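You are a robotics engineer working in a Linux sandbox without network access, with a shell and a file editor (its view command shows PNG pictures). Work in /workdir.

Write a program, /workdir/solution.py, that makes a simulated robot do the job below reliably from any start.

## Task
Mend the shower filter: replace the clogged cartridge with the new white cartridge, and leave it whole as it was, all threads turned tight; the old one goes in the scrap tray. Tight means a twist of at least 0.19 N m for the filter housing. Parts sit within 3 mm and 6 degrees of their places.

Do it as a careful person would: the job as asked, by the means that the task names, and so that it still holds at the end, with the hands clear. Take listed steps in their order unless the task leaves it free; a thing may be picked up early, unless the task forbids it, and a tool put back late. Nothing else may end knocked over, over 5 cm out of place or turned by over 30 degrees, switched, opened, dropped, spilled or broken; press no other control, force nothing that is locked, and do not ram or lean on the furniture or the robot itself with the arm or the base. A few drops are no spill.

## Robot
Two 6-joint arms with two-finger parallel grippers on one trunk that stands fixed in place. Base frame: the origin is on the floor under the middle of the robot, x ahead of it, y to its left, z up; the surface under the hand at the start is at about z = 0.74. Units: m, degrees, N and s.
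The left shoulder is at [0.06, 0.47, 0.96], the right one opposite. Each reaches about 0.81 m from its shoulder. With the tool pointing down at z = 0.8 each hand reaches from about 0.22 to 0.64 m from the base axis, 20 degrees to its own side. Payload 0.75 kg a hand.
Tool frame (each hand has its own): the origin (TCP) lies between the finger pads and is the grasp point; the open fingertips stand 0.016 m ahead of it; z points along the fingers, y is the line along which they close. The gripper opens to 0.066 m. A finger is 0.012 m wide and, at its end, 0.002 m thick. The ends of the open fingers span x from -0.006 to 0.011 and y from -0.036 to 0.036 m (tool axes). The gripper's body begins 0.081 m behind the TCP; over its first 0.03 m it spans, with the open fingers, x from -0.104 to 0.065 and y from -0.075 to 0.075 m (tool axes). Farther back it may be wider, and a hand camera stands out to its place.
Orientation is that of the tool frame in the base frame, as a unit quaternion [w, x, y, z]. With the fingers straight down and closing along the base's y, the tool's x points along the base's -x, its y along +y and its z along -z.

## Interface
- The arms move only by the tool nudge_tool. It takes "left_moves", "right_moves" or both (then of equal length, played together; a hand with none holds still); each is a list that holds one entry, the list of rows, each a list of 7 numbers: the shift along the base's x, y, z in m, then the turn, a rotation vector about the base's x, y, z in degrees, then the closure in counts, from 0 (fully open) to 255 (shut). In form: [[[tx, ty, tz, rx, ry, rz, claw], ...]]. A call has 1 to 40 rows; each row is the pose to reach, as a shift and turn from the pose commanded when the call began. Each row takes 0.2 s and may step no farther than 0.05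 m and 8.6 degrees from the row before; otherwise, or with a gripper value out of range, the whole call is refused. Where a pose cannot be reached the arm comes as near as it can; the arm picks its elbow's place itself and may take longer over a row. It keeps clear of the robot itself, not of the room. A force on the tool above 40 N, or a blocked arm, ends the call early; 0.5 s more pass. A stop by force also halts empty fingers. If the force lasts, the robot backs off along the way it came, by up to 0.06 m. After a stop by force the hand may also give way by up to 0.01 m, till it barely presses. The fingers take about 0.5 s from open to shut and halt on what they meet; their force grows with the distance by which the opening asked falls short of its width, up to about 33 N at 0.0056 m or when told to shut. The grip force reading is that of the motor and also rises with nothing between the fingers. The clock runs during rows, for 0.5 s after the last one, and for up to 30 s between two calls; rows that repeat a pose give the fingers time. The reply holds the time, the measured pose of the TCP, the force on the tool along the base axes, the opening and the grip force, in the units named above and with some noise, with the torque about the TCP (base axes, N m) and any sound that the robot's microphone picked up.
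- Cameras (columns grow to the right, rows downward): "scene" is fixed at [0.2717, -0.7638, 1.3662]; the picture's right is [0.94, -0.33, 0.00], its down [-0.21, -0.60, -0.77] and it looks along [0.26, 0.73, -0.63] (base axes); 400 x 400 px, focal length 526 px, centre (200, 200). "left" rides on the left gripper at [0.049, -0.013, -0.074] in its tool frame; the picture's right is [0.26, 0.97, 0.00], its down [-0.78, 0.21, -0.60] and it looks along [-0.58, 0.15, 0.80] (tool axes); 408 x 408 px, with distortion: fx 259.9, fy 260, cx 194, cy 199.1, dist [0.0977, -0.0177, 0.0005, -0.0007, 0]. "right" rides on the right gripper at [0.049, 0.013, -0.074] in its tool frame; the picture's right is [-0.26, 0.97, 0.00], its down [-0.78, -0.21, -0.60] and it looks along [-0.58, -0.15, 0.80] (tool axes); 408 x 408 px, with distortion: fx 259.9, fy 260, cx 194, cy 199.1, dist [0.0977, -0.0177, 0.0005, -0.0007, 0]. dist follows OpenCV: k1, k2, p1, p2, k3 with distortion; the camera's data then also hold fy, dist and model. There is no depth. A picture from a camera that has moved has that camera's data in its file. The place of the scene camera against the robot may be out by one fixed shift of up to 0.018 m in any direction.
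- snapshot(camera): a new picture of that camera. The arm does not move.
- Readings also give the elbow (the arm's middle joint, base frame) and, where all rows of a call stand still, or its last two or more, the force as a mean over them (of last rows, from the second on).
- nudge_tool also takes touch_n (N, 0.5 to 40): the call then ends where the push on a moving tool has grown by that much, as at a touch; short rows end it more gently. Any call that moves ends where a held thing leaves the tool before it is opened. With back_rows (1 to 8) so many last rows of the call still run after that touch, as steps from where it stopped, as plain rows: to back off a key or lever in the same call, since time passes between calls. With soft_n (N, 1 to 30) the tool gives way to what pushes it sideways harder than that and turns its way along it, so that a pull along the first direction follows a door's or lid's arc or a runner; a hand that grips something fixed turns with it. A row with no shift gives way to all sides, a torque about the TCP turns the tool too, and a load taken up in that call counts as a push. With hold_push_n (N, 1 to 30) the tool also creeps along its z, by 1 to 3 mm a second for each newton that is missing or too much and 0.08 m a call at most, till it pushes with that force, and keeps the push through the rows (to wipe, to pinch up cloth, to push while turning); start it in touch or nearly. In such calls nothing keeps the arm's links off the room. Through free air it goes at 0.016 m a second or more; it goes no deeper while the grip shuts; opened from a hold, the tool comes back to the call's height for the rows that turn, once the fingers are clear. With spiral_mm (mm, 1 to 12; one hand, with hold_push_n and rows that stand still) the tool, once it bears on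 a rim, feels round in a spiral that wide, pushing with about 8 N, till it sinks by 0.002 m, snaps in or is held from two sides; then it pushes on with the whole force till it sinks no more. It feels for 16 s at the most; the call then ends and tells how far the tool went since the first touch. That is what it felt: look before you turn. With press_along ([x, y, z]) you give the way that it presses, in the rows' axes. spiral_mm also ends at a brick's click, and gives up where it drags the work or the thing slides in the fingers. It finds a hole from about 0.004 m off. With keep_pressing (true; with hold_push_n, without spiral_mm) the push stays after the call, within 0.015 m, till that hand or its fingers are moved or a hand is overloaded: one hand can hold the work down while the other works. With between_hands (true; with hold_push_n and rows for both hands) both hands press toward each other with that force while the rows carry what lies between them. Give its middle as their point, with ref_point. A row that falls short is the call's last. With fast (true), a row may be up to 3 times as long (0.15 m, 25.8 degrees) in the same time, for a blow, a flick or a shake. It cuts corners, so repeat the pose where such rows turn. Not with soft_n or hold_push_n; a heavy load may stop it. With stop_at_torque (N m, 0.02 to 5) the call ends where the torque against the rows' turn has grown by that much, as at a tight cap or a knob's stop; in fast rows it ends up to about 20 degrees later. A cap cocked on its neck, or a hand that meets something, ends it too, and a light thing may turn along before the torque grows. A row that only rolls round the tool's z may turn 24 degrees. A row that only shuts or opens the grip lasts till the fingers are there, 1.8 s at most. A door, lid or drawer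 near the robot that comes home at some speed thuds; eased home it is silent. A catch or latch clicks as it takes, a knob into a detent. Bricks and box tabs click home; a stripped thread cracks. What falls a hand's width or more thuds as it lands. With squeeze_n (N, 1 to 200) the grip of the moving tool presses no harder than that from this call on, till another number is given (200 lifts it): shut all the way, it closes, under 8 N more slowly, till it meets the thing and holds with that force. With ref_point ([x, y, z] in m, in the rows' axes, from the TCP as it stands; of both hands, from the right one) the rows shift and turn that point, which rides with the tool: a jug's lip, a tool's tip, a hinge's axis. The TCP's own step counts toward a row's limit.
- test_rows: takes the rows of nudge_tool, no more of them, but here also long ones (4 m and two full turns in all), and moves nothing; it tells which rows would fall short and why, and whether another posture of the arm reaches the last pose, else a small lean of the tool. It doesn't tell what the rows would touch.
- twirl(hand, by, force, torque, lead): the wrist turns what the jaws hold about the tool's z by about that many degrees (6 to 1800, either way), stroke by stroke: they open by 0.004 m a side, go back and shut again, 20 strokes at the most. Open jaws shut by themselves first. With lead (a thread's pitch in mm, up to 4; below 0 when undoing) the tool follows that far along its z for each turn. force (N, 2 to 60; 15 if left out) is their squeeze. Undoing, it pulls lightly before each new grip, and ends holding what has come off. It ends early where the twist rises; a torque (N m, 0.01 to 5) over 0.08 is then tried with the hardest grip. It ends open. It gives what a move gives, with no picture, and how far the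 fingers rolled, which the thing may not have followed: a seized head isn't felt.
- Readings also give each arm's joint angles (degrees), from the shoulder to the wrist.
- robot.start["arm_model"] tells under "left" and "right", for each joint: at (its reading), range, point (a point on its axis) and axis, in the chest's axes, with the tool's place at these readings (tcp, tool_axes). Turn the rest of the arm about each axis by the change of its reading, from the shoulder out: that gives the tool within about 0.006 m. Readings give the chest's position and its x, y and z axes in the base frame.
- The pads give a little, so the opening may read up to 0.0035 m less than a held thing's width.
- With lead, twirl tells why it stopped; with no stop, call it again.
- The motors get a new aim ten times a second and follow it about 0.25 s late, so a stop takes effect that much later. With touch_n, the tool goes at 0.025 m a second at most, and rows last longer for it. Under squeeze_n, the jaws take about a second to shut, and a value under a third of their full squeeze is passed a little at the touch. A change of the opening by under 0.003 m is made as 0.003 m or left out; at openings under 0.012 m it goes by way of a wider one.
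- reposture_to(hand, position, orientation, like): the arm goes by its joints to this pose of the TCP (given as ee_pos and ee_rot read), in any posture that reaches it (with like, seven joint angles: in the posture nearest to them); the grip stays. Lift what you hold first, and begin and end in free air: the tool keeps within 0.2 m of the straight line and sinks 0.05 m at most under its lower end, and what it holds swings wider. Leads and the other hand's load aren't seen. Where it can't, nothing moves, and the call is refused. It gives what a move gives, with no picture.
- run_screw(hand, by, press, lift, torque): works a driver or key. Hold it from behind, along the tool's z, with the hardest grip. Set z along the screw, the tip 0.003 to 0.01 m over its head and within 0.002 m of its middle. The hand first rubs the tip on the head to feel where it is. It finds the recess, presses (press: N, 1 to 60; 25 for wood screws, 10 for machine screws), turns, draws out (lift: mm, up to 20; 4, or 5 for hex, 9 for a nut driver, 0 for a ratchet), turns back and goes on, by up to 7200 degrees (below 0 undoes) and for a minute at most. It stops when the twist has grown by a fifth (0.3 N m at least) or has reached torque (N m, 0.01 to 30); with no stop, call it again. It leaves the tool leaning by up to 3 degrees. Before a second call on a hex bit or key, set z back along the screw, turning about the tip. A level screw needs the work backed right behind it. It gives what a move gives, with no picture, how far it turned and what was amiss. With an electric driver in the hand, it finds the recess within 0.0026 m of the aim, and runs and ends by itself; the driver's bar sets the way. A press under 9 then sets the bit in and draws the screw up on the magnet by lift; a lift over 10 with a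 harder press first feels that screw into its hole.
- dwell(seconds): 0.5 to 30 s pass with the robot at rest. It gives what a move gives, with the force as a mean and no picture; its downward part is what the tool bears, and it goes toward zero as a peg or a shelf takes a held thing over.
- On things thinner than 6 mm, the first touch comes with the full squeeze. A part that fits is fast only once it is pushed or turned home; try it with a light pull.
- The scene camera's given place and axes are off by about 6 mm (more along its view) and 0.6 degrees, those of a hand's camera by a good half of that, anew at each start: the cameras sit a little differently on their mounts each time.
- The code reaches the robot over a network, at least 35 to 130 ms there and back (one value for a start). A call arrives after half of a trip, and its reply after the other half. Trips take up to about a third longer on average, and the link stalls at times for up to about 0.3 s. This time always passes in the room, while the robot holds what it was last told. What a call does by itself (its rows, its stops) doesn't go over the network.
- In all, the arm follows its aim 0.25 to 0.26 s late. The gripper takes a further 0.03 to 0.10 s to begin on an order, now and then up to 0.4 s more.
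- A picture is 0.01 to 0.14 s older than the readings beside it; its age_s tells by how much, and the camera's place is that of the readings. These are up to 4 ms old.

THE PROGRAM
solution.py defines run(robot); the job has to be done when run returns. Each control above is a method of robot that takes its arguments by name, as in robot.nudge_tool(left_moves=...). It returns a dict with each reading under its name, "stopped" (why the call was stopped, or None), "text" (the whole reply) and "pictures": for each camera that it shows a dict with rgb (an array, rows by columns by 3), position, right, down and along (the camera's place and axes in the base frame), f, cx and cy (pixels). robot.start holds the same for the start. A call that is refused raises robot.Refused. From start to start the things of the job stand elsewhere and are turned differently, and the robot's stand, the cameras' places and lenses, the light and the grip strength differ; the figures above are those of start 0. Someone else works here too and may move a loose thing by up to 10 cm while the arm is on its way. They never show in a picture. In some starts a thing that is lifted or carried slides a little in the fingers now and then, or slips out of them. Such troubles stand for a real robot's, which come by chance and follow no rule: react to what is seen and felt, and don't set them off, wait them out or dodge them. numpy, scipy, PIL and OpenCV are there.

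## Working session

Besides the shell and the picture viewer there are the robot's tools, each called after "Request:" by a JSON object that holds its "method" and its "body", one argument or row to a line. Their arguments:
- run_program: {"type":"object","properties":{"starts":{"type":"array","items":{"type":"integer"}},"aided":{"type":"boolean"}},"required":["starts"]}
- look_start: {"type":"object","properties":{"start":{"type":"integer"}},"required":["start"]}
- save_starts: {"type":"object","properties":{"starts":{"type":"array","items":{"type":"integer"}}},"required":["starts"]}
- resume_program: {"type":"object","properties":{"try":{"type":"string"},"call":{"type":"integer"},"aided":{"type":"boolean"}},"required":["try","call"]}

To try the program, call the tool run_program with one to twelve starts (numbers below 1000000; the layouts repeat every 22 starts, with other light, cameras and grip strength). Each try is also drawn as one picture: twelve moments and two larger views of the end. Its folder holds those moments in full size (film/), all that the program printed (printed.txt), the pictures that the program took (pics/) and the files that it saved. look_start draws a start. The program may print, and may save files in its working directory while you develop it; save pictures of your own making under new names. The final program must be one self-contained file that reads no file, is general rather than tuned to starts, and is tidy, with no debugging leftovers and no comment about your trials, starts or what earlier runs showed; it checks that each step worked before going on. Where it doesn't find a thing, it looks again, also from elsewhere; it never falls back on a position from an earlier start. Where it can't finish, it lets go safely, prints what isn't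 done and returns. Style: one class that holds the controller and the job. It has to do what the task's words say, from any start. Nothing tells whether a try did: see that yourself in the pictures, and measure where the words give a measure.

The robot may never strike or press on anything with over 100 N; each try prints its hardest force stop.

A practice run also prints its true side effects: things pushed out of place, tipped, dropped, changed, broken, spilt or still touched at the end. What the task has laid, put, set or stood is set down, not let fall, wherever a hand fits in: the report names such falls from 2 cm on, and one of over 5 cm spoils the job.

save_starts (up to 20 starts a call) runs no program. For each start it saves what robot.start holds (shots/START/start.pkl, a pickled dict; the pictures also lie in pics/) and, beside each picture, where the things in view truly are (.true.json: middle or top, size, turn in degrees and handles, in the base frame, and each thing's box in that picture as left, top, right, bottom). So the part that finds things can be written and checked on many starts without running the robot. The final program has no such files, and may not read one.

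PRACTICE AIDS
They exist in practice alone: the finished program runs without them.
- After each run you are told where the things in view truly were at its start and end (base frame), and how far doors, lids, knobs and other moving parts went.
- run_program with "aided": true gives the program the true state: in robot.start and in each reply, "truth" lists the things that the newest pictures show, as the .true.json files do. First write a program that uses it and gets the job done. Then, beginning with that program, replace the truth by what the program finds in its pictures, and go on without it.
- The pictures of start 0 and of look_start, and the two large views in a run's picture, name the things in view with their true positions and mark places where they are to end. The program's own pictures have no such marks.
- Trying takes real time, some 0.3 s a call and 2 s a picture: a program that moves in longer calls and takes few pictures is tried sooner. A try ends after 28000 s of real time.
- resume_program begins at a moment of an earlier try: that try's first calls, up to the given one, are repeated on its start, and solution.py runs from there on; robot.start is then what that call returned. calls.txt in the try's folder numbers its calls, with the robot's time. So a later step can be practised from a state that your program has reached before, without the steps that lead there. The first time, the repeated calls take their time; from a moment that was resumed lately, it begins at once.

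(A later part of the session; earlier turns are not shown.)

View /workdir/dev/v.png

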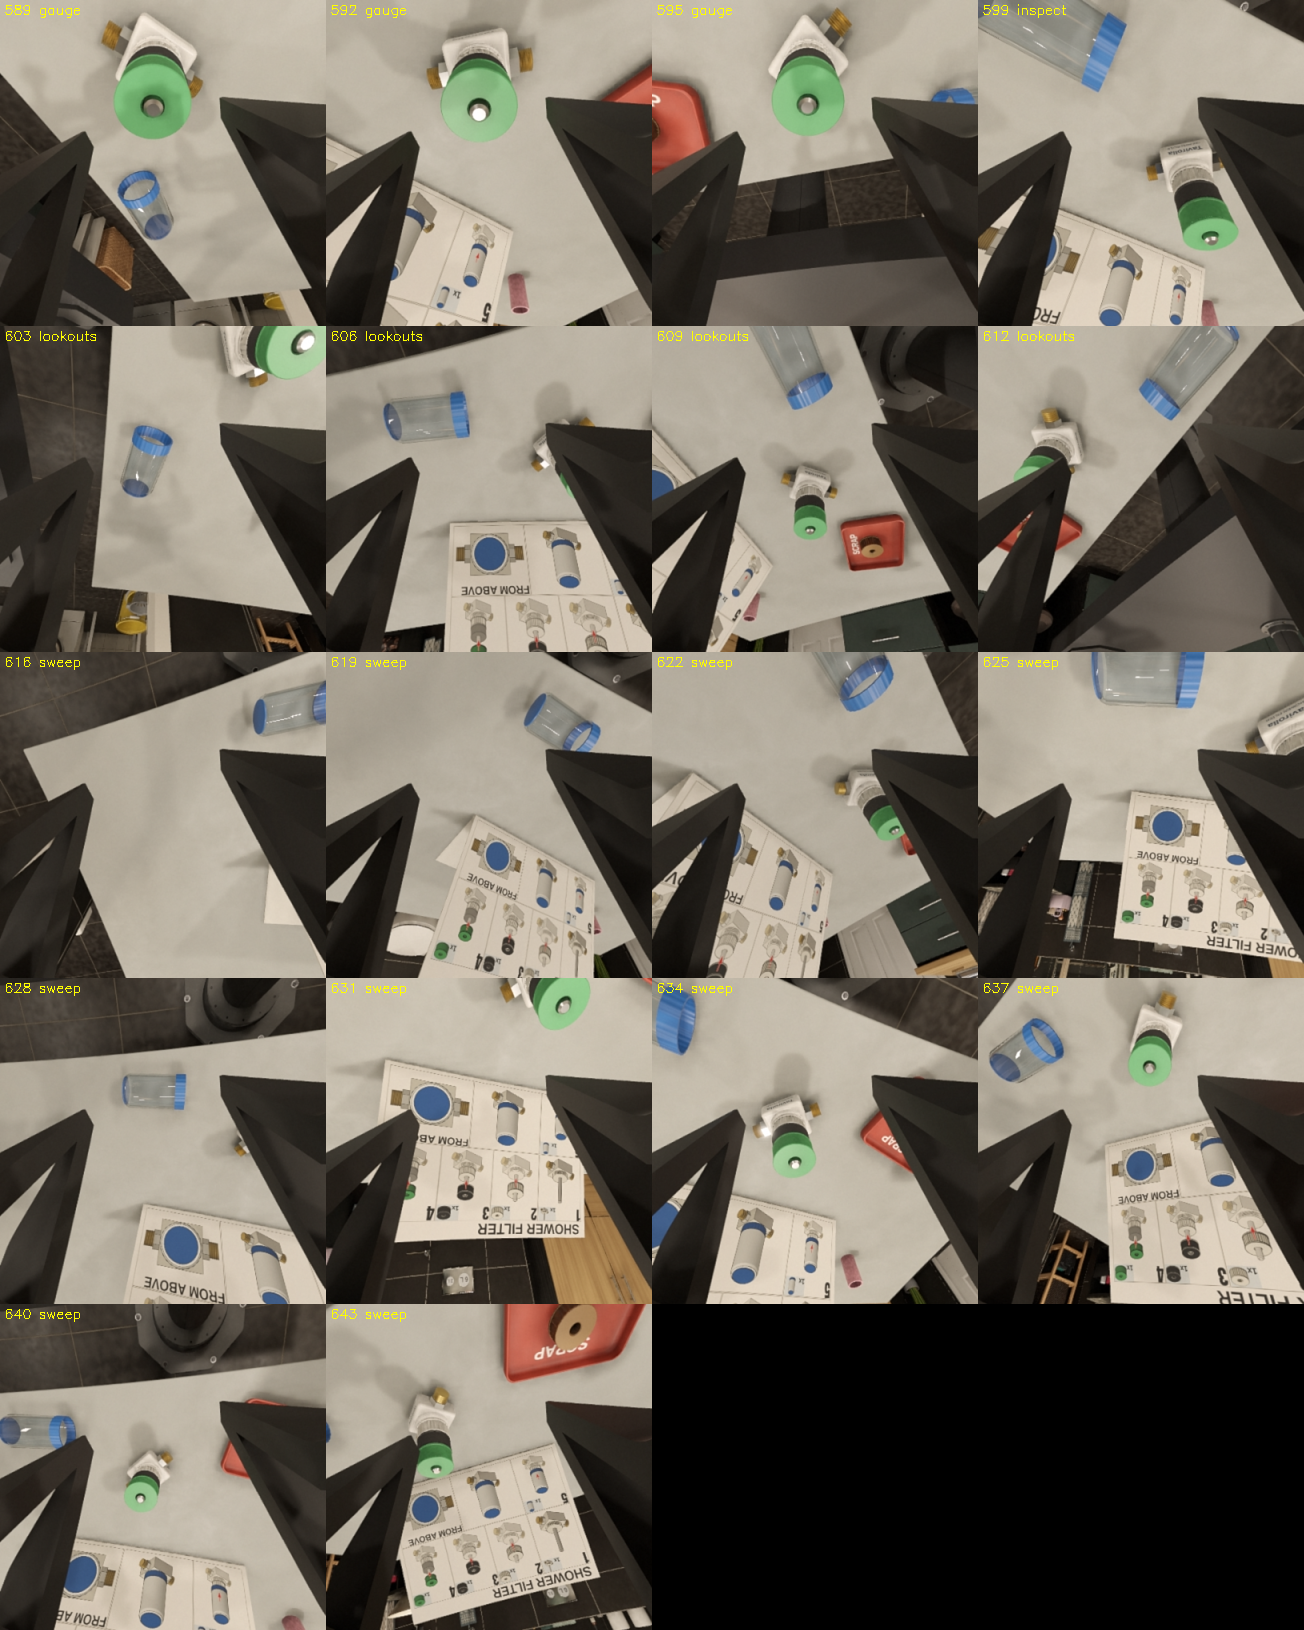

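```bash
cd /workdir/dev; wc -l p_head.py p_see.py p_job.py; cat p_head.py
```

```text
  538 p_head.py
  256 p_see.py
  433 p_job.py
 1227 total
"""Mends a shower filter: swaps its clogged cartridge for the new one and closes it tight.

Each arm first calibrates its joints and camera on the printed leaflet. The right hand then takes
the filter apart and puts it together again; it keeps the loose head from turning by pressing it
onto the table. The left hand carries the clogged cartridge on to the scrap tray.
"""
from collections import namedtuple
from contextlib import suppress

import cv2
import numpy as np
from scipy.ndimage import binary_opening, distance_transform_edt, gaussian_filter1d, label
from scipy.spatial.transform import Rotation

DEG = np.pi / 180
UP = np.array([0.0, 0.0, 1.0])
DOWN = np.diag([-1.0, 1.0, -1.0])

# The arms: friction play and stiffness of the six joints, and the wrist's reach.
HANDS = ("left", "right")
JOINTS = [0, 1, 3, 4, 5, 6]
PLAY = np.array([0.15, 0.75, 0.45, 0.17, 0.17, 0.2]) * DEG
STIFFNESS = np.array([43.0, 265.0, 227.0, 78.0, 37.0, 10.4])
MOST_SAG, LEAST_ELBOW = 4.0 * DEG, 22.0 * DEG
REACH, HAND_LENGTH, ROLL = 0.586, 0.2, 140.0
OPEN, SHUT = 0, 255
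REST = {"left": [0.33, 0.33, 1.03], "right": [0.36, -0.42, 1.03]}

# The hand, in the tool frame: fingertip corners, one finger's outline, and boxes that hold it all.
FINGER_CORNERS = np.array([[0.00775, 0.033, 0.0145], [0.00775, -0.033, 0.0145]])
FINGER = np.array([[x, y, 0.016] for x in (-0.005, 0.009) for y in (0.033, 0.036)]
                  + [[x, y, -0.045] for x in (-0.024, 0.026) for y in (0.032, 0.072)])
HAND_BOXES = np.array([[[-0.012, -0.045, -0.02], [0.016, 0.045, 0.016]],
                       [[-0.03, -0.07, -0.081], [0.03, 0.07, -0.02]],
                       [[0.025, -0.045, -0.1], [0.07, 0.045, -0.06]],
                       [[-0.104, -0.075, -0.25], [0.065, 0.075, -0.081]]])

# Expected errors of the camera's seat (shift, turn) and of the six joints' readings.
ERROR_SCALE = np.r_[0.003, 0.003, 0.006, np.array([0.35, 0.35, 0.35, 2.0, 0.4, 0.4, 3.0, 3.0, 3.0]) * DEG]

# Poses from which the table is looked over: x, y, z, yaw and two leans.
SWEEP = {
    "left": [(0.40, 0.30, 1.03, -30, 0, 12), (0.44, 0.20, 0.97, -70, -8, -14), (0.31, 0.16, 0.96, -35, 10, -22),
             (0.34, 0.14, 1.05, -10, 0, 20), (0.42, 0.08, 1.02, -40, 0, -18), (0.36, 0.02, 0.96, -45, -10, 0),
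             (0.31, 0.03, 1.0, 0, 6, -14), (0.32, -0.04, 0.98, -25, -8, -22)],
    "right": [(0.36, -0.50, 1.05, 0, 0, 18), (0.36, -0.44, 1.04, 40, 0, 0), (0.43, -0.34, 0.96, 60, 10, -8),
              (0.31, -0.30, 0.96, 10, -10, -20), (0.35, -0.28, 1.05, 10, 0, 22), (0.42, -0.22, 1.03, 20, 0, -18),
              (0.34, -0.16, 0.96, 35, 10, 2), (0.40, -0.10, 1.02, -20, -8, -4), (0.32, -0.08, 1.04, 10, 0, 18),
              (0.30, -0.02, 0.98, -10, 8, -20)],
}
SWEEP_SHIFTS = (0.0, 0.04, 0.08)
WORK_AREA, TRAY_AREA = np.array([0.5, -0.22]), np.array([0.5, 0.15])

# The parts: radii of the top's rim and hole, height, width, and how far below the top they are held.
Shape = namedtuple("Shape", "rim hole height width depth")
CARTRIDGE = Shape(0.0238, 0.0065, 0.025, 0.047, 0.002)
SHAPES = {"white": CARTRIDGE, "black": CARTRIDGE, "green": CARTRIDGE, "clogged": CARTRIDGE,
          "housing": Shape(0.0234, 0.0, 0.103, 0.058, 0.028), "rod": Shape(0.0054, 0.0037, 0.123, 0.011, 0.0),
          "filter": Shape(0.0234, 0.0, 0.133, 0.058, 0.028)}
TABLE, TRAY_FLOOR, TRAY_RIM, TRAY_STEP = 0.74, 0.004, 0.015, 0.003
SEAT_HEIGHT, CLOSED_HEIGHT, THREAD_TRAVEL = 0.042, 0.133, 0.005
PORT_HEIGHT, PORT_SPAN = 0.015, 0.091

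# Forces (N) that tell of a touch and that hold the head down; torques (N m) aimed at and accepted.
TOUCH, PRESS = 8.0, 20.0
TIGHT, TIGHT_ENOUGH = 0.42, 0.30


def turn(rotvec):
    return Rotation.from_rotvec(rotvec).as_matrix()


def rotvec(matrix):
    return Rotation.from_matrix(matrix).as_rotvec()


def attitude(yaw, lean=(0.0, 0.0)):
    """Tool axes: fingers down, leaned about the base's x and y, then turned by yaw."""
    return turn(UP * yaw * DEG) @ turn([lean[0] * DEG, lean[1] * DEG, 0.0]) @ DOWN


def apart(first, second):
    """Distance as seen from above."""
    return np.linalg.norm(np.asarray(first)[..., :2] - np.asarray(second)[..., :2], axis=-1)


def at_height(place, height):
    return np.r_[place[:2], height]


def wrap(angle, period=360.0):
    return (angle + period / 2) % period - period / 2


def likeness(name, colours):
    """How well colours, taken against the table's, suit a thing: 0 to 1."""
    grey = np.maximum(colours.mean(axis=-1), 0.05)
    red, green, blue = np.moveaxis(colours, -1, 0) / grey
    neutral = np.clip(1.5 - np.ptp(colours, axis=-1) / grey / 0.2, 0, 1)
    return np.nan_to_num(np.clip({
        "housing": (blue - red) / 0.3,
        "green": (green - np.maximum(red, blue)) / 0.15,
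        "clogged": np.minimum(np.minimum(red - green, green - blue) / 0.1, (0.65 - red + green) / 0.15),
        "black": neutral * np.minimum((0.9 - grey) / 0.25, 1),
        "white": neutral * np.minimum((grey - 0.65) / 0.35, 1),
        "table": neutral * np.minimum((grey - 0.6) / 0.2, 1),
        "tray": (red - green - 0.4) / 0.3,
        "brass": np.minimum((green - blue - 0.3) / 0.2, (red - green) / 0.1),
    }[name], 0, 1))


def largest(mask):
    """The largest connected patch of a mask."""
    labels, count = label(mask)
    return labels == 1 + np.bincount(labels.ravel(), minlength=count + 2)[1:].argmax()


def filled_hull(shape, cells):
    """A mask of the convex hull of some (row, column) cells."""
    mask = np.zeros(shape, np.uint8)
    if len(cells):
        cv2.fillConvexPoly(mask, cv2.convexHull(np.int32(cells)[:, ::-1].copy()), 1)
    return mask > 0


def robust_fit(misses, scale, noise, rounds=12):
    """Gauss-Newton from zero with a prior of the given scale; far outliers count little."""
    x = np.zeros(len(scale))
    for _ in range(rounds):
        miss = misses(x * scale)
        slope = np.transpose([(misses((x + 1e-3 * unit) * scale) - miss) / 1e-3 for unit in np.eye(len(x))])
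        weight = 1 / (1 + (miss / max(noise, 2.5 * np.median(np.abs(miss)))) ** 2) / noise ** 2
        step = np.linalg.solve(slope.T @ (weight[:, None] * slope) + np.eye(len(x)), slope.T @ (weight * miss) + x)
        x = x - step / max(1.0, np.abs(step).max() / 1.5)
    return x * scale, np.median(np.abs(miss))


class FilterMender:
    """The controller and the job.

    A setback that can be made good raises InterruptedError; one that ends the job, RuntimeError.
    """

    def __init__(self, robot):
        self.robot = robot
        self.fatal = RuntimeError, ValueError, robot.Refused
        self.reading = robot.start
        self.model = robot.start["arm_model"]
        self.chest = np.array(robot.start["chest position"])
        self.shoulder = {hand: self.chest + self.model[hand]["point"][1] for hand in HANDS}
        self.offsets = {hand: np.zeros(6) for hand in HANDS}
        self.mount = {hand: np.zeros(6) for hand in HANDS}
        self.sag = {hand: np.zeros(6) for hand in HANDS}
        self.lead = {hand: np.zeros(6) for hand in HANDS}
        self.claw = {hand: OPEN for hand in HANDS}
        self.command = {hand: self.read_pose(hand) for hand in HANDS}
        self.aim, self.table_colour = {}, {}
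        for hand in HANDS:
            self.reaim(hand)
        self.push = 0.0
        self.table = TABLE
        self.tops = {}
        self.mounted = [None, None, None, "housing"]
        self.order = []
        self.held, self.pitch = None, 0
        self.leaflet = np.zeros((0, 3))
        self.tray = self.tray_depths = self.room = self.origin = self.heading = self.closed = None

    # Kinematics

    def chain(self, hand, angles):
        """Joint points, joint axes, TCP and tool axes for six joint angles."""
        model = self.model[hand]
        spin, shift, points, axes = np.eye(3), self.chest, [], []
        for joint, angle in zip(JOINTS, angles):
            axis = np.array(model["axis"][joint]) / np.linalg.norm(model["axis"][joint])
            point = np.array(model["point"][joint])
            points.append(spin @ point + shift)
            axes.append(spin @ axis)
            step = turn(axis * (angle - model["at"][joint] * DEG))
            shift = shift + spin @ (point - step @ point)
            spin = spin @ step
        tool = Rotation.from_matrix(np.transpose(model["tool_axes"])).as_matrix()
        return np.array(points), np.array(axes), spin @ model["tcp"] + shift, spin @ tool

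    def solve(self, hand, position, axes, angles):
        """Joint angles near the given ones that put the tool at a pose."""
        for _ in range(40):
            points, joint_axes, tcp, tool = self.chain(hand, angles)
            error = np.r_[position - tcp, 0.3 * rotvec(axes @ tool.T)]
            if np.abs(error).max() < 1e-5:
                break
            jacobian = np.r_[np.cross(joint_axes, tcp - points).T, 0.3 * joint_axes.T]
            step = np.linalg.solve(jacobian.T @ jacobian + 1e-5 * np.eye(6), jacobian.T @ error)
            angles = angles + step / max(1.0, np.abs(step).max() / 0.3)
            angles[2] = max(angles[2], LEAST_ELBOW)
        return angles

    def read_pose(self, hand):
        w, x, y, z = self.reading[hand + "_ee_rot"]
        return np.array(self.reading[hand + "_ee_pos"]), Rotation.from_quat([x, y, z, w]).as_matrix()

    def read_angles(self, hand):
        coarse = np.array(self.reading[hand + "_joint angles"])[JOINTS] * DEG
        return self.solve(hand, *self.read_pose(hand), coarse)

    def pose(self, hand):
        """Where the tool truly is."""
        return self.chain(hand, self.read_angles(hand) + self.offsets[hand])[2:]

    def bearing(self, hand, place):
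        """The direction from the shoulder to a place, in degrees."""
        x, y = place[:2] - self.shoulder[hand][:2]
        return np.arctan2(y, x) / DEG

    def reaches(self, hand, position, yaw, lean):
        return np.linalg.norm(position - HAND_LENGTH * attitude(yaw, lean)[:, 2] - self.shoulder[hand]) <= REACH

    def lean_for(self, hand, position, yaw, pitch):
        """The fingers' lean at a position: the pitch, and as much more outward as it takes to get there."""
        outward = turn(UP * (self.bearing(hand, position) - yaw) * DEG)[:2, :2] @ [0, -1]
        leans = [[0, -pitch] + more * outward for more in range(0, 40, 3)]
        return next((lean for lean in leans if self.reaches(hand, position, yaw, lean)), leans[-1])

    # Motion

    def home(self, hand):
        """Sends the arm to its rest by an absolute pose, so that the commanded pose is known."""
        self.reading = self.robot.reposture_to(hand=hand, position=REST[hand], orientation=[0.0, 0.0, 1.0, 0.0],
                                               like=self.reading[hand + "_joint angles"])
        self.command[hand] = np.array(REST[hand]), DOWN
        self.sag[hand] = self.read_angles(hand) - self.solve(hand, *self.command[hand], self.read_angles(hand))
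        self.reaim(hand)

    def reaim(self, hand):
        """Makes the tool's present pose the aim."""
        position, axes = self.pose(hand)
        bearing = self.bearing(hand, position)
        yaw = bearing + wrap(np.arctan2(-axes[0, 1], axes[1, 1]) / DEG - bearing)
        self.aim[hand] = np.r_[position, yaw, rotvec(turn(-UP * yaw * DEG) @ axes @ DOWN)[:2] / DEG]

    def nudge(self, hand, rows):
        self.reading = self.robot.nudge_tool(**{hand + "_moves": [rows]})
        if self.reading["stopped"] or "out of reach" in self.reading["text"]:
            self.command[hand], self.push = self.read_pose(hand), 0.0
            self.reaim(hand)
            raise InterruptedError(self.reading["stopped"] or f"the {hand} hand fell short of its aim")

    def send(self, hand, postures):
        """Plays commanded joint postures as rows."""
        poses = []
        last_position, last_axes = self.command[hand]
        for angles in postures:
            position, axes = self.chain(hand, angles)[2:]
            shift, spin = position - last_position, rotvec(axes @ last_axes.T)
            count = int(max(np.linalg.norm(shift) / 0.045, np.linalg.norm(spin) / (8.2 * DEG))) + 1
            poses += [(last_position + shift * k / count, turn(spin * k / count) @ last_axes)
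                      for k in range(1, count + 1)]
            last_position, last_axes = position, axes
        while poses:
            origin, frame = self.command[hand]
            rows = []
            for position, axes in poses[:40]:
                spin = rotvec(axes @ frame.T) / DEG
                if np.linalg.norm(spin) > 170:
                    break
                rows.append([*map(float, position - origin), *map(float, spin), self.claw[hand]])
            self.nudge(hand, rows)
            self.command[hand], poses = poses[len(rows) - 1], poses[len(rows):]

    def posture(self, hand, aim, near):
        """Joint readings at which the tool truly is at aim (x, y, z, yaw, two leans)."""
        offsets = self.offsets[hand]
        return self.solve(hand, aim[:3], attitude(aim[3], aim[4:]), near + offsets) - offsets

    def bias(self, hand, angles):
        """What a command must add to the joints to make up for their sag and to bear down with the push."""
        points, axes, tcp, _ = self.chain(hand, angles + self.offsets[hand])
        return -self.push * np.cross(axes, tcp - points)[:, 2] / STIFFNESS - self.sag[hand]

    def learn_sag(self, hand, commanded):
        error = self.read_angles(hand) - commanded
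        self.sag[hand] = np.clip(self.sag[hand], error - PLAY, error + PLAY).clip(-MOST_SAG, MOST_SAG)

    def move(self, hand, position=None, yaw=None, lean=None, speed=0.15, free=True):
        """Moves the tool on a straight line, leading each joint by its friction while it is in free air."""
        start = self.aim[hand]
        goal = np.r_[start[:3] if position is None else position, start[3] if yaw is None else yaw,
                     start[4:] if lean is None else lean]
        span = goal - start
        count = int(max(np.linalg.norm(span[:3]) / speed, np.linalg.norm(span[3:]) / 38.0) / 0.2) + 1
        shares = np.r_[0.4, np.arange(1, count)] / count if count > 2 else np.arange(1, count) / count
        angles = self.posture(hand, start, self.read_angles(hand))
        postures = []
        for share in [*shares, 1 - 0.35 / count, 1.0]:
            following = self.posture(hand, start + share * span, angles)
            step, angles = following - angles, following
            moving = np.abs(step) > 0.01 * DEG
            self.lead[hand] = np.where(moving, np.sign(step) * PLAY, self.lead[hand]) * free
            postures.append(angles + self.lead[hand] + self.bias(hand, angles))
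        self.aim[hand] = goal
        sag = self.sag[hand]
        self.send(hand, postures)
        if free:
            self.learn_sag(hand, postures[-1])
        return sag

    def settle(self, hand, sideways=0.0007, upright=0.002):
        """Creeps the joints onto the aim and slackens them there."""
        aim = self.aim[hand]
        goal = self.posture(hand, aim, self.read_angles(hand))
        for attempt in range(12):
            position, axes = self.pose(hand)
            askew = 0.1 * np.linalg.norm(rotvec(axes @ attitude(aim[3], aim[4:]).T)[:2])
            if max(max(apart(position, aim), askew) / sideways, abs(position[2] - aim[2]) / upright) < 1 + attempt / 12:
                break
            slack = goal - self.sag[hand]
            led = slack + PLAY * np.clip((goal - self.read_angles(hand)) / (0.1 * DEG), -1, 1)
            self.send(hand, [led, led, slack])
            self.lead[hand] = np.zeros(6)
            self.learn_sag(hand, led)

    def hold(self, hand, rows=1):
        """Rests at the aim with slack joints and the present push."""
        angles = self.posture(hand, self.aim[hand], self.read_angles(hand))
        self.lead[hand] = np.zeros(6)
        self.send(hand, [angles + self.bias(hand, angles)] * rows)

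    def relax(self, hand):
        """Takes all strain out of the arm where it is."""
        self.push = 0.0
        for _ in range(2):
            self.aim[hand][:3] = self.pose(hand)[0]
            self.hold(hand, 2)

    def press(self, hand, force):
        """Bears down on what the hand holds until the arm reads about that force."""
        self.aim[hand][:3] = self.pose(hand)[0]
        self.push = max(self.push, 0.75 * force)
        for _ in range(4):
            self.hold(hand, 3)
            short = force - self.reading[hand + "_contact_force"][2]
            if short < 2 or self.push > force + 12:
                break
            self.push += min(short, 7.0)

    def twisting(self, hand):
        """The torque with which the hand turns clockwise, from the motors and from the roll joint's lag."""
        angles = self.read_angles(hand)
        lag = self.solve(hand, *self.command[hand], angles)[5] - angles[5]
        axis = self.chain(hand, angles)[1][5]
        return (self.reading[hand + "_ft_torque"][2] - STIFFNESS[5] * lag * axis[2]) / 2

    def lower(self, hand, height, step=0.005):
        """Goes down step by step to a height; tells whether something bore the tool before that."""
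        while self.aim[hand][2] > height + 1e-6:
            sag = self.move(hand, at_height(self.aim[hand], max(height, self.aim[hand][2] - step)), speed=0.04)
            bearing = self.reading[hand + "_contact_force"][2]
            if bearing > TOUCH / 2:
                self.sag[hand] = sag
            if bearing > TOUCH:
                return True
        return False

    def grip(self, hand, claw):
        self.claw[hand] = claw
        self.nudge(hand, [[0.0] * 6 + [claw]])

    # Cameras

    def look(self, hand):
        """A picture of the hand's camera, with the arm's joints as they stood."""
        self.hold(hand)
        return self.frame(hand, self.robot.snapshot(camera=hand)["pictures"][hand])

    def frame(self, hand, picture):
        points, axes, tcp, tool = self.chain(hand, self.read_angles(hand))
        basis = np.transpose([picture["right"], picture["down"], picture["along"]])
        return {
            "hand": hand, "rgb": picture["rgb"], "joints": (points, axes), "tool": (tcp, tool),
            "soft": cv2.GaussianBlur(picture["rgb"].astype(np.float32), (0, 0), 0.7),
            "centre": np.array(picture["position"]), "basis": Rotation.from_matrix(basis).as_matrix(),
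            "lens": np.array([[picture["f"], 0, picture["cx"]],
                              [0, picture.get("fy", picture["f"]), picture["cy"]], [0, 0, 1.0]]),
            "dist": np.array(picture.get("dist", np.zeros(5)), float),
        }

    def sweep(self, hand, shift=0.0):
        """Pictures of the whole table, shifted toward the hand's own side."""
        self.move(hand, at_height(self.aim[hand], max(self.aim[hand][2], 0.92)))
        views = []
        for x, y, z, yaw, *lean in SWEEP[hand]:
            self.move(hand, [x, y + shift * np.sign(self.shoulder[hand][1]), z], yaw, lean)
            views.append(self.look(hand))
        return views

    def camera(self, view, offsets=None, mount=None):
        """The true centre and axes of the camera that took a view."""
        offsets = self.offsets[view["hand"]] if offsets is None else offsets
        mount = self.mount[view["hand"]] if mount is None else mount
        centre, basis = view["centre"] + view["basis"] @ mount[:3], view["basis"] @ turn(mount[3:])
        points, axes = view["joints"]
        for point, step in zip(points[::-1], turn(axes * offsets[:, None])[::-1]):
            centre, basis = point + step @ (centre - point), step @ basis
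        return centre, basis

    @staticmethod
    def to_pixels(view, local):
        x, y = (local[..., :2] / np.maximum(local[..., 2:], 1e-3)).T
        k1, k2, p1, p2, k3 = view["dist"]
        r2 = np.minimum(x * x + y * y, 3.0)
        gain = 1 + r2 * (k1 + r2 * (k2 + r2 * k3))
        u = x * gain + 2 * p1 * x * y + p2 * (r2 + 2 * x * x)
        v = y * gain + p1 * (r2 + 2 * y * y) + 2 * p2 * x * y
        lens = view["lens"]
        return np.array([u * lens[0, 0] + lens[0, 2], v * lens[1, 1] + lens[1, 2]]).T

    @staticmethod
    def to_rays(view, pixels):
        flat = cv2.undistortPoints(np.array(pixels, float).reshape(-1, 1, 2), view["lens"], view["dist"])
        return np.c_[flat[:, 0], np.ones(len(flat))]

    def project(self, view, points):
        centre, basis = self.camera(view)
        return self.to_pixels(view, (points - centre) @ basis)

    def sample(self, view, image, points):
        """An image's values where points of the room appear in a view; NaN outside the picture."""
        pixels = self.project(view, points.reshape(-1, 3)).reshape(*points.shape[:2], 2).clip(-9, 999)
        return cv2.remap(image, pixels.astype(np.float32), None, cv2.INTER_LINEAR, borderValue=(np.nan,) * 4)

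    # Calibration

    @staticmethod
    def backdrop(views):
        """Each pixel at its brightest: only the fingers stay dark."""
        greys = [cv2.GaussianBlur(cv2.cvtColor(view["rgb"], cv2.COLOR_RGB2GRAY), (0, 0), 0.8) for view in views]
        return np.sort(greys, axis=0)[-3:].mean(axis=0).astype(np.float32)

    def match(self, views):
        """Follows printed detail through the views; gives (view, track, ray) per sighting."""
        backdrop = self.backdrop(views)
        clear = cv2.erode((backdrop > 0.55 * np.percentile(backdrop, 75)).astype(np.uint8), np.ones((9, 9)))
        sift, matcher, found = cv2.SIFT_create(1200, contrastThreshold=0.02), cv2.BFMatcher(), []
        for view in views:
            grey = cv2.resize(cv2.cvtColor(view["rgb"], cv2.COLOR_RGB2GRAY), None, fx=2, fy=2,
                              interpolation=cv2.INTER_CUBIC)
            keys, marks = sift.detectAndCompute(grey, cv2.resize(clear * 255, None, fx=2, fy=2))
            pixels = np.array([key.pt for key in keys]).reshape(-1, 2) / 2 - 0.375
            found.append((self.to_rays(view, pixels), marks) if len(keys) > 12 else None)
        parent = {}

        def root(node):
            while parent.setdefault(node, node) != node:
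                node = parent[node]
            return node

        usable = [index for index, entry in enumerate(found) if entry]
        for i in usable:
            for j in usable[:usable.index(i)]:
                pairs = [(a.queryIdx, a.trainIdx) for a, b in matcher.knnMatch(found[i][1], found[j][1], k=2)
                         if a.distance < 0.7 * b.distance]
                if len(pairs) < 12:
                    continue
                first, second = np.transpose(pairs)
                _, agree = cv2.findHomography(found[i][0][first, :2], found[j][0][second, :2], cv2.RANSAC, 0.003)
                if agree is not None and agree.sum() >= 12:
                    for a, b in np.array(pairs)[agree.ravel() > 0]:
                        parent[root((i, a))] = root((j, b))
        tracks = {}
        for node in list(parent):
            tracks.setdefault(root(node), []).append(node)
        tracks = [track for track in tracks.values() if len({i for i, _ in track}) == len(track) >= 3]
        seen = [(i, number, found[i][0][k]) for number, track in enumerate(tracks) for i, k in track]
        return [np.array(column) for column in zip(*seen)]

    def triangulate(self, views, sightings, offsets, mount):
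        """The tracked points, and how far each sighting misses its point, in pixels."""
        index, track, rays = sightings
        centres, bases = map(np.array, zip(*(self.camera(view, offsets, mount) for view in views)))
        lines = np.einsum("nij,nj->ni", bases[index], rays / np.linalg.norm(rays, axis=1)[:, None])
        across = np.eye(3) - lines[:, :, None] * lines[:, None]
        left, right = np.zeros((track.max() + 1, 3, 3)), np.zeros((track.max() + 1, 3, 1))
        np.add.at(left, track, across)
        np.add.at(right, track, across @ centres[index][:, :, None])
        points = np.linalg.solve(left + 1e-9 * np.eye(3), right)[:, :, 0]
        local = np.einsum("nji,nj->ni", bases[index], points[track] - centres[index])
        return points, (local[:, :2] / local[:, 2:] - rays[:, :2]) * views[0]["lens"][0, 0]

    def nominal(self, views, points):
        """Points of the tool frame in the camera's frame, as the readings have it."""
        return np.mean([(view["tool"][0] + points @ view["tool"][1].T - view["centre"]) @ view["basis"]
                        for view in views], axis=0)

    def finger_corners(self, views):
        """Pixels of the two fingertip corners that lie nearest to the camera."""
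        backdrop = self.backdrop(views)
        fine = cv2.resize(backdrop, None, fx=4, fy=4, interpolation=cv2.INTER_CUBIC)
        corners = []
        for corner in FINGER_CORNERS:
            outward = [0.001, -0.001 * np.sign(corner[1]), 0.0004]
            guess, beyond = self.to_pixels(views[0], self.nominal(views, np.array([corner, corner + outward])))
            left, top = np.maximum(4 * (guess - 40), 0).astype(int)
            window = fine[top:top + 320, left:left + 320]
            dark = window < np.mean(np.percentile(window, [3, 70]))
            _, labels, stats, _ = cv2.connectedComponentsWithStats(dark.astype(np.uint8))
            pixels = np.argwhere(labels == 1 + stats[1:, cv2.CC_STAT_AREA].argmax())[:, ::-1]
            reach = pixels @ (beyond - guess) / np.linalg.norm(beyond - guess)
            corners.append((pixels[reach > reach.max() - 1.5].mean(axis=0) + [left, top] + 0.5) / 4 - 0.5)
        return np.array(corners)

    def calibrate(self, hand, views):
        """Fits the joints' offsets and the camera's seat; returns the tracked points, or None."""
        sightings = self.match(views)
        if not sightings or (np.bincount(sightings[0]) >= 15).sum() < 4:
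            return None
        corners, nominal = self.finger_corners(views), self.nominal(views, FINGER_CORNERS)

        def finger_misses(mount):
            return (self.to_pixels(views[0], (nominal - mount[:3]) @ turn(mount[3:])) - corners).ravel()

        mount, _ = robust_fit(finger_misses, ERROR_SCALE[:6], 0.5)
        guess = np.r_[mount, np.zeros(6)]

        def misses(change):
            errors = guess + change
            tracked = self.triangulate(views, sightings, errors[6:], errors[:6])[1].ravel()
            return np.r_[tracked, np.tile(finger_misses(errors[:6]), 2)]

        change, miss = robust_fit(misses, ERROR_SCALE, 0.6, rounds=18)
        if miss > 0.3:
            return None
        self.mount[hand], self.offsets[hand] = np.split(guess + change, 2)
        points, misfit = self.triangulate(views, sightings, self.offsets[hand], self.mount[hand])
        worst = np.zeros(len(points))
        np.maximum.at(worst, sightings[1], np.linalg.norm(misfit, axis=1))
        return points[worst < 1.0]
```

```bash
cd /workdir/dev; cat p_see.py
```

```text
    # Finding things

    def unhidden(self, view):
        """A view's colours against the table's, with NaN where the open fingers are."""
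        colours = view["soft"] / self.table_colour[view["hand"]]
        mount = self.mount[view["hand"]]
        for side in (1, -1):
            outline = self.to_pixels(view, (self.nominal([view], FINGER * [1, side, 1]) - mount[:3]) @ turn(mount[3:]))
            cv2.fillConvexPoly(colours, cv2.convexHull(np.int32(outline).copy()), (np.nan,) * 3)
        return colours

    def plan(self, views, centre, half, step):
        """The room from above at one height: a grid of points, and the colours that the views agree on."""
        across = np.arange(-half, half, step)
        grid = centre + np.stack(np.meshgrid(across, across, 0.0, indexing="ij"), axis=3)[:, :, 0]
        layers = np.sort([self.sample(view, self.unhidden(view), grid) for view in views], axis=0)
        count = np.isfinite(layers).sum(axis=0, keepdims=True)
        middles = np.maximum(np.concatenate([count - 1, count]) // 2, 0)
        return grid, np.take_along_axis(layers, middles, axis=0).mean(axis=0)

    def rim_edges(self, view, centre, radius, reach):
        """Per spoke of a level circle: how its edge shifts with x, y, z and radius, its miss, and a pixel's size."""
        angles = np.arange(0, 360, 5) * DEG
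        spokes = np.c_[np.cos(angles), np.sin(angles), 0 * angles]
        steps = np.linspace(-reach, reach, 41)
        colours = self.sample(view, view["soft"], centre + spokes[:, None] * (radius + steps)[:, None])
        slope = np.linalg.norm(np.gradient(colours, steps, axis=1), axis=2)
        slope = gaussian_filter1d(np.nan_to_num(slope), 2.0, axis=1)
        best = slope.argmax(axis=1).clip(1, 39)
        before, peak, after = (slope[np.arange(len(best)), best + k] for k in (-1, 0, 1))
        miss = steps[best] + reach / 40 * (before - after) / np.minimum(before + after - 2 * peak, -1e-6)
        sight = centre + spokes * radius - self.camera(view)[0]
        pixel = np.linalg.norm(sight, axis=1) / view["lens"][0, 0]
        good = np.isfinite(colours).all(axis=(1, 2)) & (peak >= np.maximum(before, after)) & (peak * pixel > 5)
        parallax = -(spokes * sight).sum(axis=1) / sight[:, 2]
        return np.c_[spokes[:, :2], parallax, np.ones(len(best)), miss, pixel][good]

    def fit_rim(self, views, centre, radius, reach, give):
        """Refines a level circle on its edges; give is the leeway of its height and radius.

        Returns the centre, the radius and the share of the rim that fits.
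        """
        scale, change = np.r_[0.02, 0.02, give], np.zeros(4)
        for width in np.array([1.0, 0.7, 0.5, 0.5]) * reach:
            edges = np.concatenate([self.rim_edges(view, centre + change[:3], radius + change[3], width)
                                    for view in views])
            slope, miss, pixel = edges[:, :4], edges[:, 4] + edges[:, :4] @ change, edges[:, 5]
            for tolerance in (4.0, 2.0, 1.0, 0.7, 0.5, 0.5):
                weight = 0.25 / pixel ** 2 / (1 + ((miss - slope @ change) / (tolerance * pixel)) ** 2) ** 2
                change = np.linalg.solve(slope.T @ (weight[:, None] * slope) + np.diag(scale ** -2.0),
                                         slope.T @ (weight * miss))
        share = (np.abs(miss - slope @ change) < pixel).sum() / (72 * len(views))
        return centre + change[:3], radius + change[3], share

    def ring_scores(self, name, colours, step):
        """For each cell of a plan, how much it looks like the middle of a part's top."""
        shape = SHAPES[name]
        along, across = (np.nan_to_num(slope) for slope in np.gradient(colours, axis=(0, 1)))
        tensor = np.array([(a * b).sum(axis=2) for a, b in ((along, along), (along, across), (across, across))])
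        tensor /= tensor[0] + tensor[2] + 0.04 ** 2
        u, v = np.mgrid[-15:16, -15:16] * step
        distance = np.maximum(np.hypot(u, v), 1e-6)

        def mean(image, weights, factor=1.0):
            return cv2.filter2D(image, -1, weights * factor / weights.sum(), borderType=cv2.BORDER_CONSTANT)

        def ring(radius):
            band = np.exp(-((distance - radius) / (0.8 * step)) ** 2)
            return sum(mean(part, band, k / distance ** 2) for part, k in zip(tensor, (u * u, 2 * u * v, v * v)))

        face = (distance > shape.hole + step) & (distance < shape.rim - step)
        inside = ring(shape.hole) if shape.hole else 1 - ring(0.6 * shape.rim)
        tint = 1.0 if name in ("rod", self.held) else mean(likeness(name, colours), face)
        return ring(shape.rim) * (1 + inside) / 2 * tint

    def likeliest(self, name, views, near, half):
        """The best score for a part's top near a place and at that height, and where it is."""
        step = SHAPES[name].rim / 12
        grid, colours = self.plan(views, near, half + 16 * step, step)
        scores = self.ring_scores(name, colours, step) * (np.abs(grid - near).max(axis=2) < half)
        return scores.max(), grid[np.unravel_index(scores.argmax(), scores.shape)]

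    def spot(self, name, views, near, half):
        """The middle of an upright part's top, if the views show it near a place and at that height."""
        rim = SHAPES[name].rim
        score, rough = self.likeliest(name, views, near, half)
        self.score = score, 0
        if score < 0.36:
            return None
        top, _, share = self.fit_rim(views, rough, rim, min(0.004, rim / 4), (0.003, 0.0002))
        self.score = score, share
        return top if share > 0.2 else None

    def spot_head(self, views, near, half, least=0.15):
        """The middle of the filter head and the heading of its two brass ports, or None."""
        step = 0.0015
        plans = [self.plan([view], at_height(near, self.table + PORT_HEIGHT), half + 0.06, step) for view in views]
        shown = np.sum([np.isfinite(colours[..., 0]) for _, colours in plans], axis=0)
        brass = np.sum([likeness("brass", colours) for _, colours in plans], axis=0) / np.maximum(shown, 1)
        brass = cv2.GaussianBlur(brass, (0, 0), 0.005 / step)
        grid, best = plans[0][0], (0.0, None, None)
        within = np.abs(grid[..., :2] - near[:2]).max(axis=2) < half
        for heading in range(0, 180, 2):
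            arm = np.round(turn(UP * heading * DEG)[:2, 0] * PORT_SPAN / 2 / step).astype(int)
            scores = np.sqrt(np.roll(brass, arm, (0, 1)) * np.roll(brass, -arm, (0, 1))) * within
            if scores.max() > best[0]:
                best = scores.max(), grid[np.unravel_index(scores.argmax(), scores.shape)], heading
        self.score = best[0], 0
        return best[1:] if best[0] > least else None

    def tray_plan(self, views):
        """A plan of the tray's side of the table, at the height of its rim."""
        return self.plan(views, at_height(TRAY_AREA, TABLE + TRAY_RIM), 0.4, TRAY_STEP)

    def spot_tray(self, views):
        """Notes the red tray's outline and, for a cartridge's top, the place in its middle."""
        grid, colours = self.tray_plan(views)
        red = largest(binary_opening(likeness("tray", colours) > 0.5))
        inside = filled_hull(red.shape, np.argwhere(red))
        self.tray_depths = TRAY_STEP * (distance_transform_edt(inside) - distance_transform_edt(~inside))
        if inside.any() and self.tray_depths.max() > 0.05:
            middle = grid[self.tray_depths > self.tray_depths.max() - 0.01].mean(axis=0)
            self.tray = at_height(middle, self.table + TRAY_FLOOR + CARTRIDGE.height)

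    def check_tray(self, view):
        """It is a setback if a view does not show the tray within its noted outline."""
        grid, colours = self.tray_plan([view])
        red, bare = (binary_opening(likeness(name, colours) > 0.5, np.ones((3, 3))) for name in ("tray", "table"))
        red &= apart(grid, self.tray) < 0.2
        fitting = red & (self.tray_depths > 0)
        stray = red & (self.tray_depths < -0.015) | bare & (self.tray_depths > 0.015)
        self.score = fitting.sum(), stray.sum()
        if fitting.sum() < 100 + 6 * stray.sum():
            self.tray = None
            raise InterruptedError("the scrap tray has moved")

    def note_leaflet(self, points):
        """Spreads points over the leaning sheet on which the tracked print lies."""
        points = points[(points[:, 2] > TABLE + 0.02) & (apart(points, self.chest) < 1.1)]
        on_sheet = np.abs(points[:, 0] - np.median(points[:, 0])) < 0.15
        for tolerance in (0.05, 0.03, 0.02, 0.02):
            middle = points[on_sheet].mean(axis=0)
            normal = np.linalg.svd(points[on_sheet] - middle, full_matrices=False)[2][2]
            on_sheet = np.abs((points - middle) @ normal) < tolerance
        level = np.cross(normal, UP) / np.linalg.norm(np.cross(normal, UP))
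        rising = np.cross(level, normal) / np.cross(level, normal)[2]
        along = (points[on_sheet] - middle) @ level
        self.leaflet = np.array([middle + level * a + rising * (z - middle[2])
                                 for a in np.linspace(along.min() - 0.03, along.max() + 0.03, 20)
                                 for z in np.linspace(TABLE, TABLE + 0.27, 12)])

    def map_table(self, views):
        """Notes places on the table and how far each is from its edges, the tray and the leaflet."""
        step = 0.005
        grid, colours = self.plan(views, at_height(WORK_AREA, self.table), 0.5, step)
        bare = largest(binary_opening(likeness("table", colours) > 0.5, np.ones((5, 5))))
        known = np.any([apart(grid, top) < 0.17 for top in self.tops.values()], axis=0)
        free = filled_hull(bare.shape, np.argwhere(bare)) & (bare | known) & (likeness("tray", colours) < 0.5)
        behind = np.r_[self.leaflet, self.leaflet + [0.3, 0, 0]]
        free &= ~filled_hull(bare.shape, (behind - grid[0, 0])[:, :2] / step)
        room = distance_transform_edt(np.pad(free, 1))[1:-1:2, 1:-1:2] * step
        self.room = grid[::2, ::2][room > 0.045], room[room > 0.045]

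    # Planning

    def obstacles(self, name, place):
        """Balls (x, y, z, radius) that cover what is in the way of handling a part at a place."""
        balls = [[*point, 0.015] for point in self.leaflet]
        handled = self.tops["rod"] if name == "filter" else place
        for other, top in self.tops.items():
            if other != name and apart(top, handled) > 0.03:
                radius = SHAPES[other].width / 2 + 0.003
                heights = np.arange(top[2] - radius / 2, top[2] - SHAPES[other].height, -0.012)
                balls += [[*top[:2], z, radius] for z in heights]
                if other == "rod":
                    balls.append([*top[:2], self.table, 0.055])
        return np.array([ball for ball in balls if apart(ball, place) < 0.3]).reshape(-1, 4)

    def stance(self, hand, name, top, pitch, liking=None):
        """The yaw at which the hand reaches a part with the most room round it, or None."""
        tcp = top - UP * SHAPES[name].depth
        above = at_height(top, self.table + 0.215) if name == "housing" else top + 0.05 * UP
        bearing = self.bearing(hand, top)
        balls = self.obstacles(name, top)
        best, best_score = None, -np.inf
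        for yaw in bearing + np.arange(-ROLL - 10, ROLL + 11, 10):
            within = all(self.reaches(hand, position, yaw, (0, -pitch)) for position in (tcp, above))
            if not within or (pitch and abs(yaw - bearing) > 60):
                continue
            local = ((balls[:, :3] - tcp) @ attitude(yaw, (0, -pitch)))[:, None]
            gaps = np.linalg.norm(local - np.clip(local, HAND_BOXES[:, 0], HAND_BOXES[:, 1]), axis=2) - balls[:, 3:]
            room = gaps.min(initial=0.025)
            score = room - 5e-5 * abs(yaw - bearing if liking is None else wrap(yaw - liking, 180))
            if room > 0.004 and score > best_score:
                best, best_score = yaw, score
        return best

    def least_pitch(self, hand, name, *tops):
        """How far the fingers must lean outward to hold a part at all these places, or None."""
        for pitch in (0, 10, 18, 25, 32, 40):
            if all(self.stance(hand, name, top, pitch) is not None for top in tops):
                return pitch
        return None

    def free_place(self, name, cost, suits, avoid=()):
        """The cheapest place on the table for a part's top that is clear of all else and suits."""
        places, room = self.room
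        costs = cost(places) + 2 * np.maximum(0.08 - room, 0)
        others = [(other, top) for other, top in self.tops.items() if other != name and other not in self.mounted]
        for other, top in [*others, *avoid]:
            if (name, other) != ("filter", "rod"):
                tall = max(SHAPES[name].height, SHAPES[other].height) > 0.05
                gap = apart(places, top) - (0.105 if tall else 0.075)
                costs = np.where(gap > 0, costs + 3 * np.maximum(0.03 - gap, 0), np.inf)
        for index in np.argsort(costs)[:400]:
            top = places[index] + UP * SHAPES[name].height
            if np.isfinite(costs[index]) and suits(top):
                return top
        return None

    def handover(self):
        """A place that both hands reach."""
        def cost(places):
            return np.maximum(*(apart(places, self.shoulder[hand]) for hand in HANDS))

        def suits(top):
            return all(self.least_pitch(hand, "clogged", top) is not None for hand in HANDS)

        return self.free_place("clogged", cost, suits)

    def parking(self, name, hand="right", pitch=0):
        """A place near the filter at which a part is out of the way."""
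        def cost(places):
            return apart(places, self.tops["rod"]) + 3 * np.maximum(apart(places, self.shoulder[hand]) - 0.52, 0)

        def suits(top):
            return self.stance(hand, name, top, pitch) is not None

        passing = self.handover() if "clogged" not in self.order else None
        for avoid in ([] if passing is None else [("housing", passing)]), []:
            top = self.free_place(name, cost, suits, avoid)
            if top is not None:
                return top
        raise RuntimeError(f"there is no room on the table for the {name} part")

    def workplace(self):
        """The nearest place for the filter at which the right hand can lift the housing off upright."""
        def cost(places):
            return apart(places, self.tops["rod"]) + 9 * np.maximum(apart(places, self.shoulder["right"]) - 0.52, 0)

        def suits(top):
            passed = apart(np.linspace(self.tops["rod"], top, 20), self.tops["white"]).min()
            return passed > 0.08 and self.stance("right", "filter", top, 0) is not None

        return self.free_place("filter", cost, suits)
```

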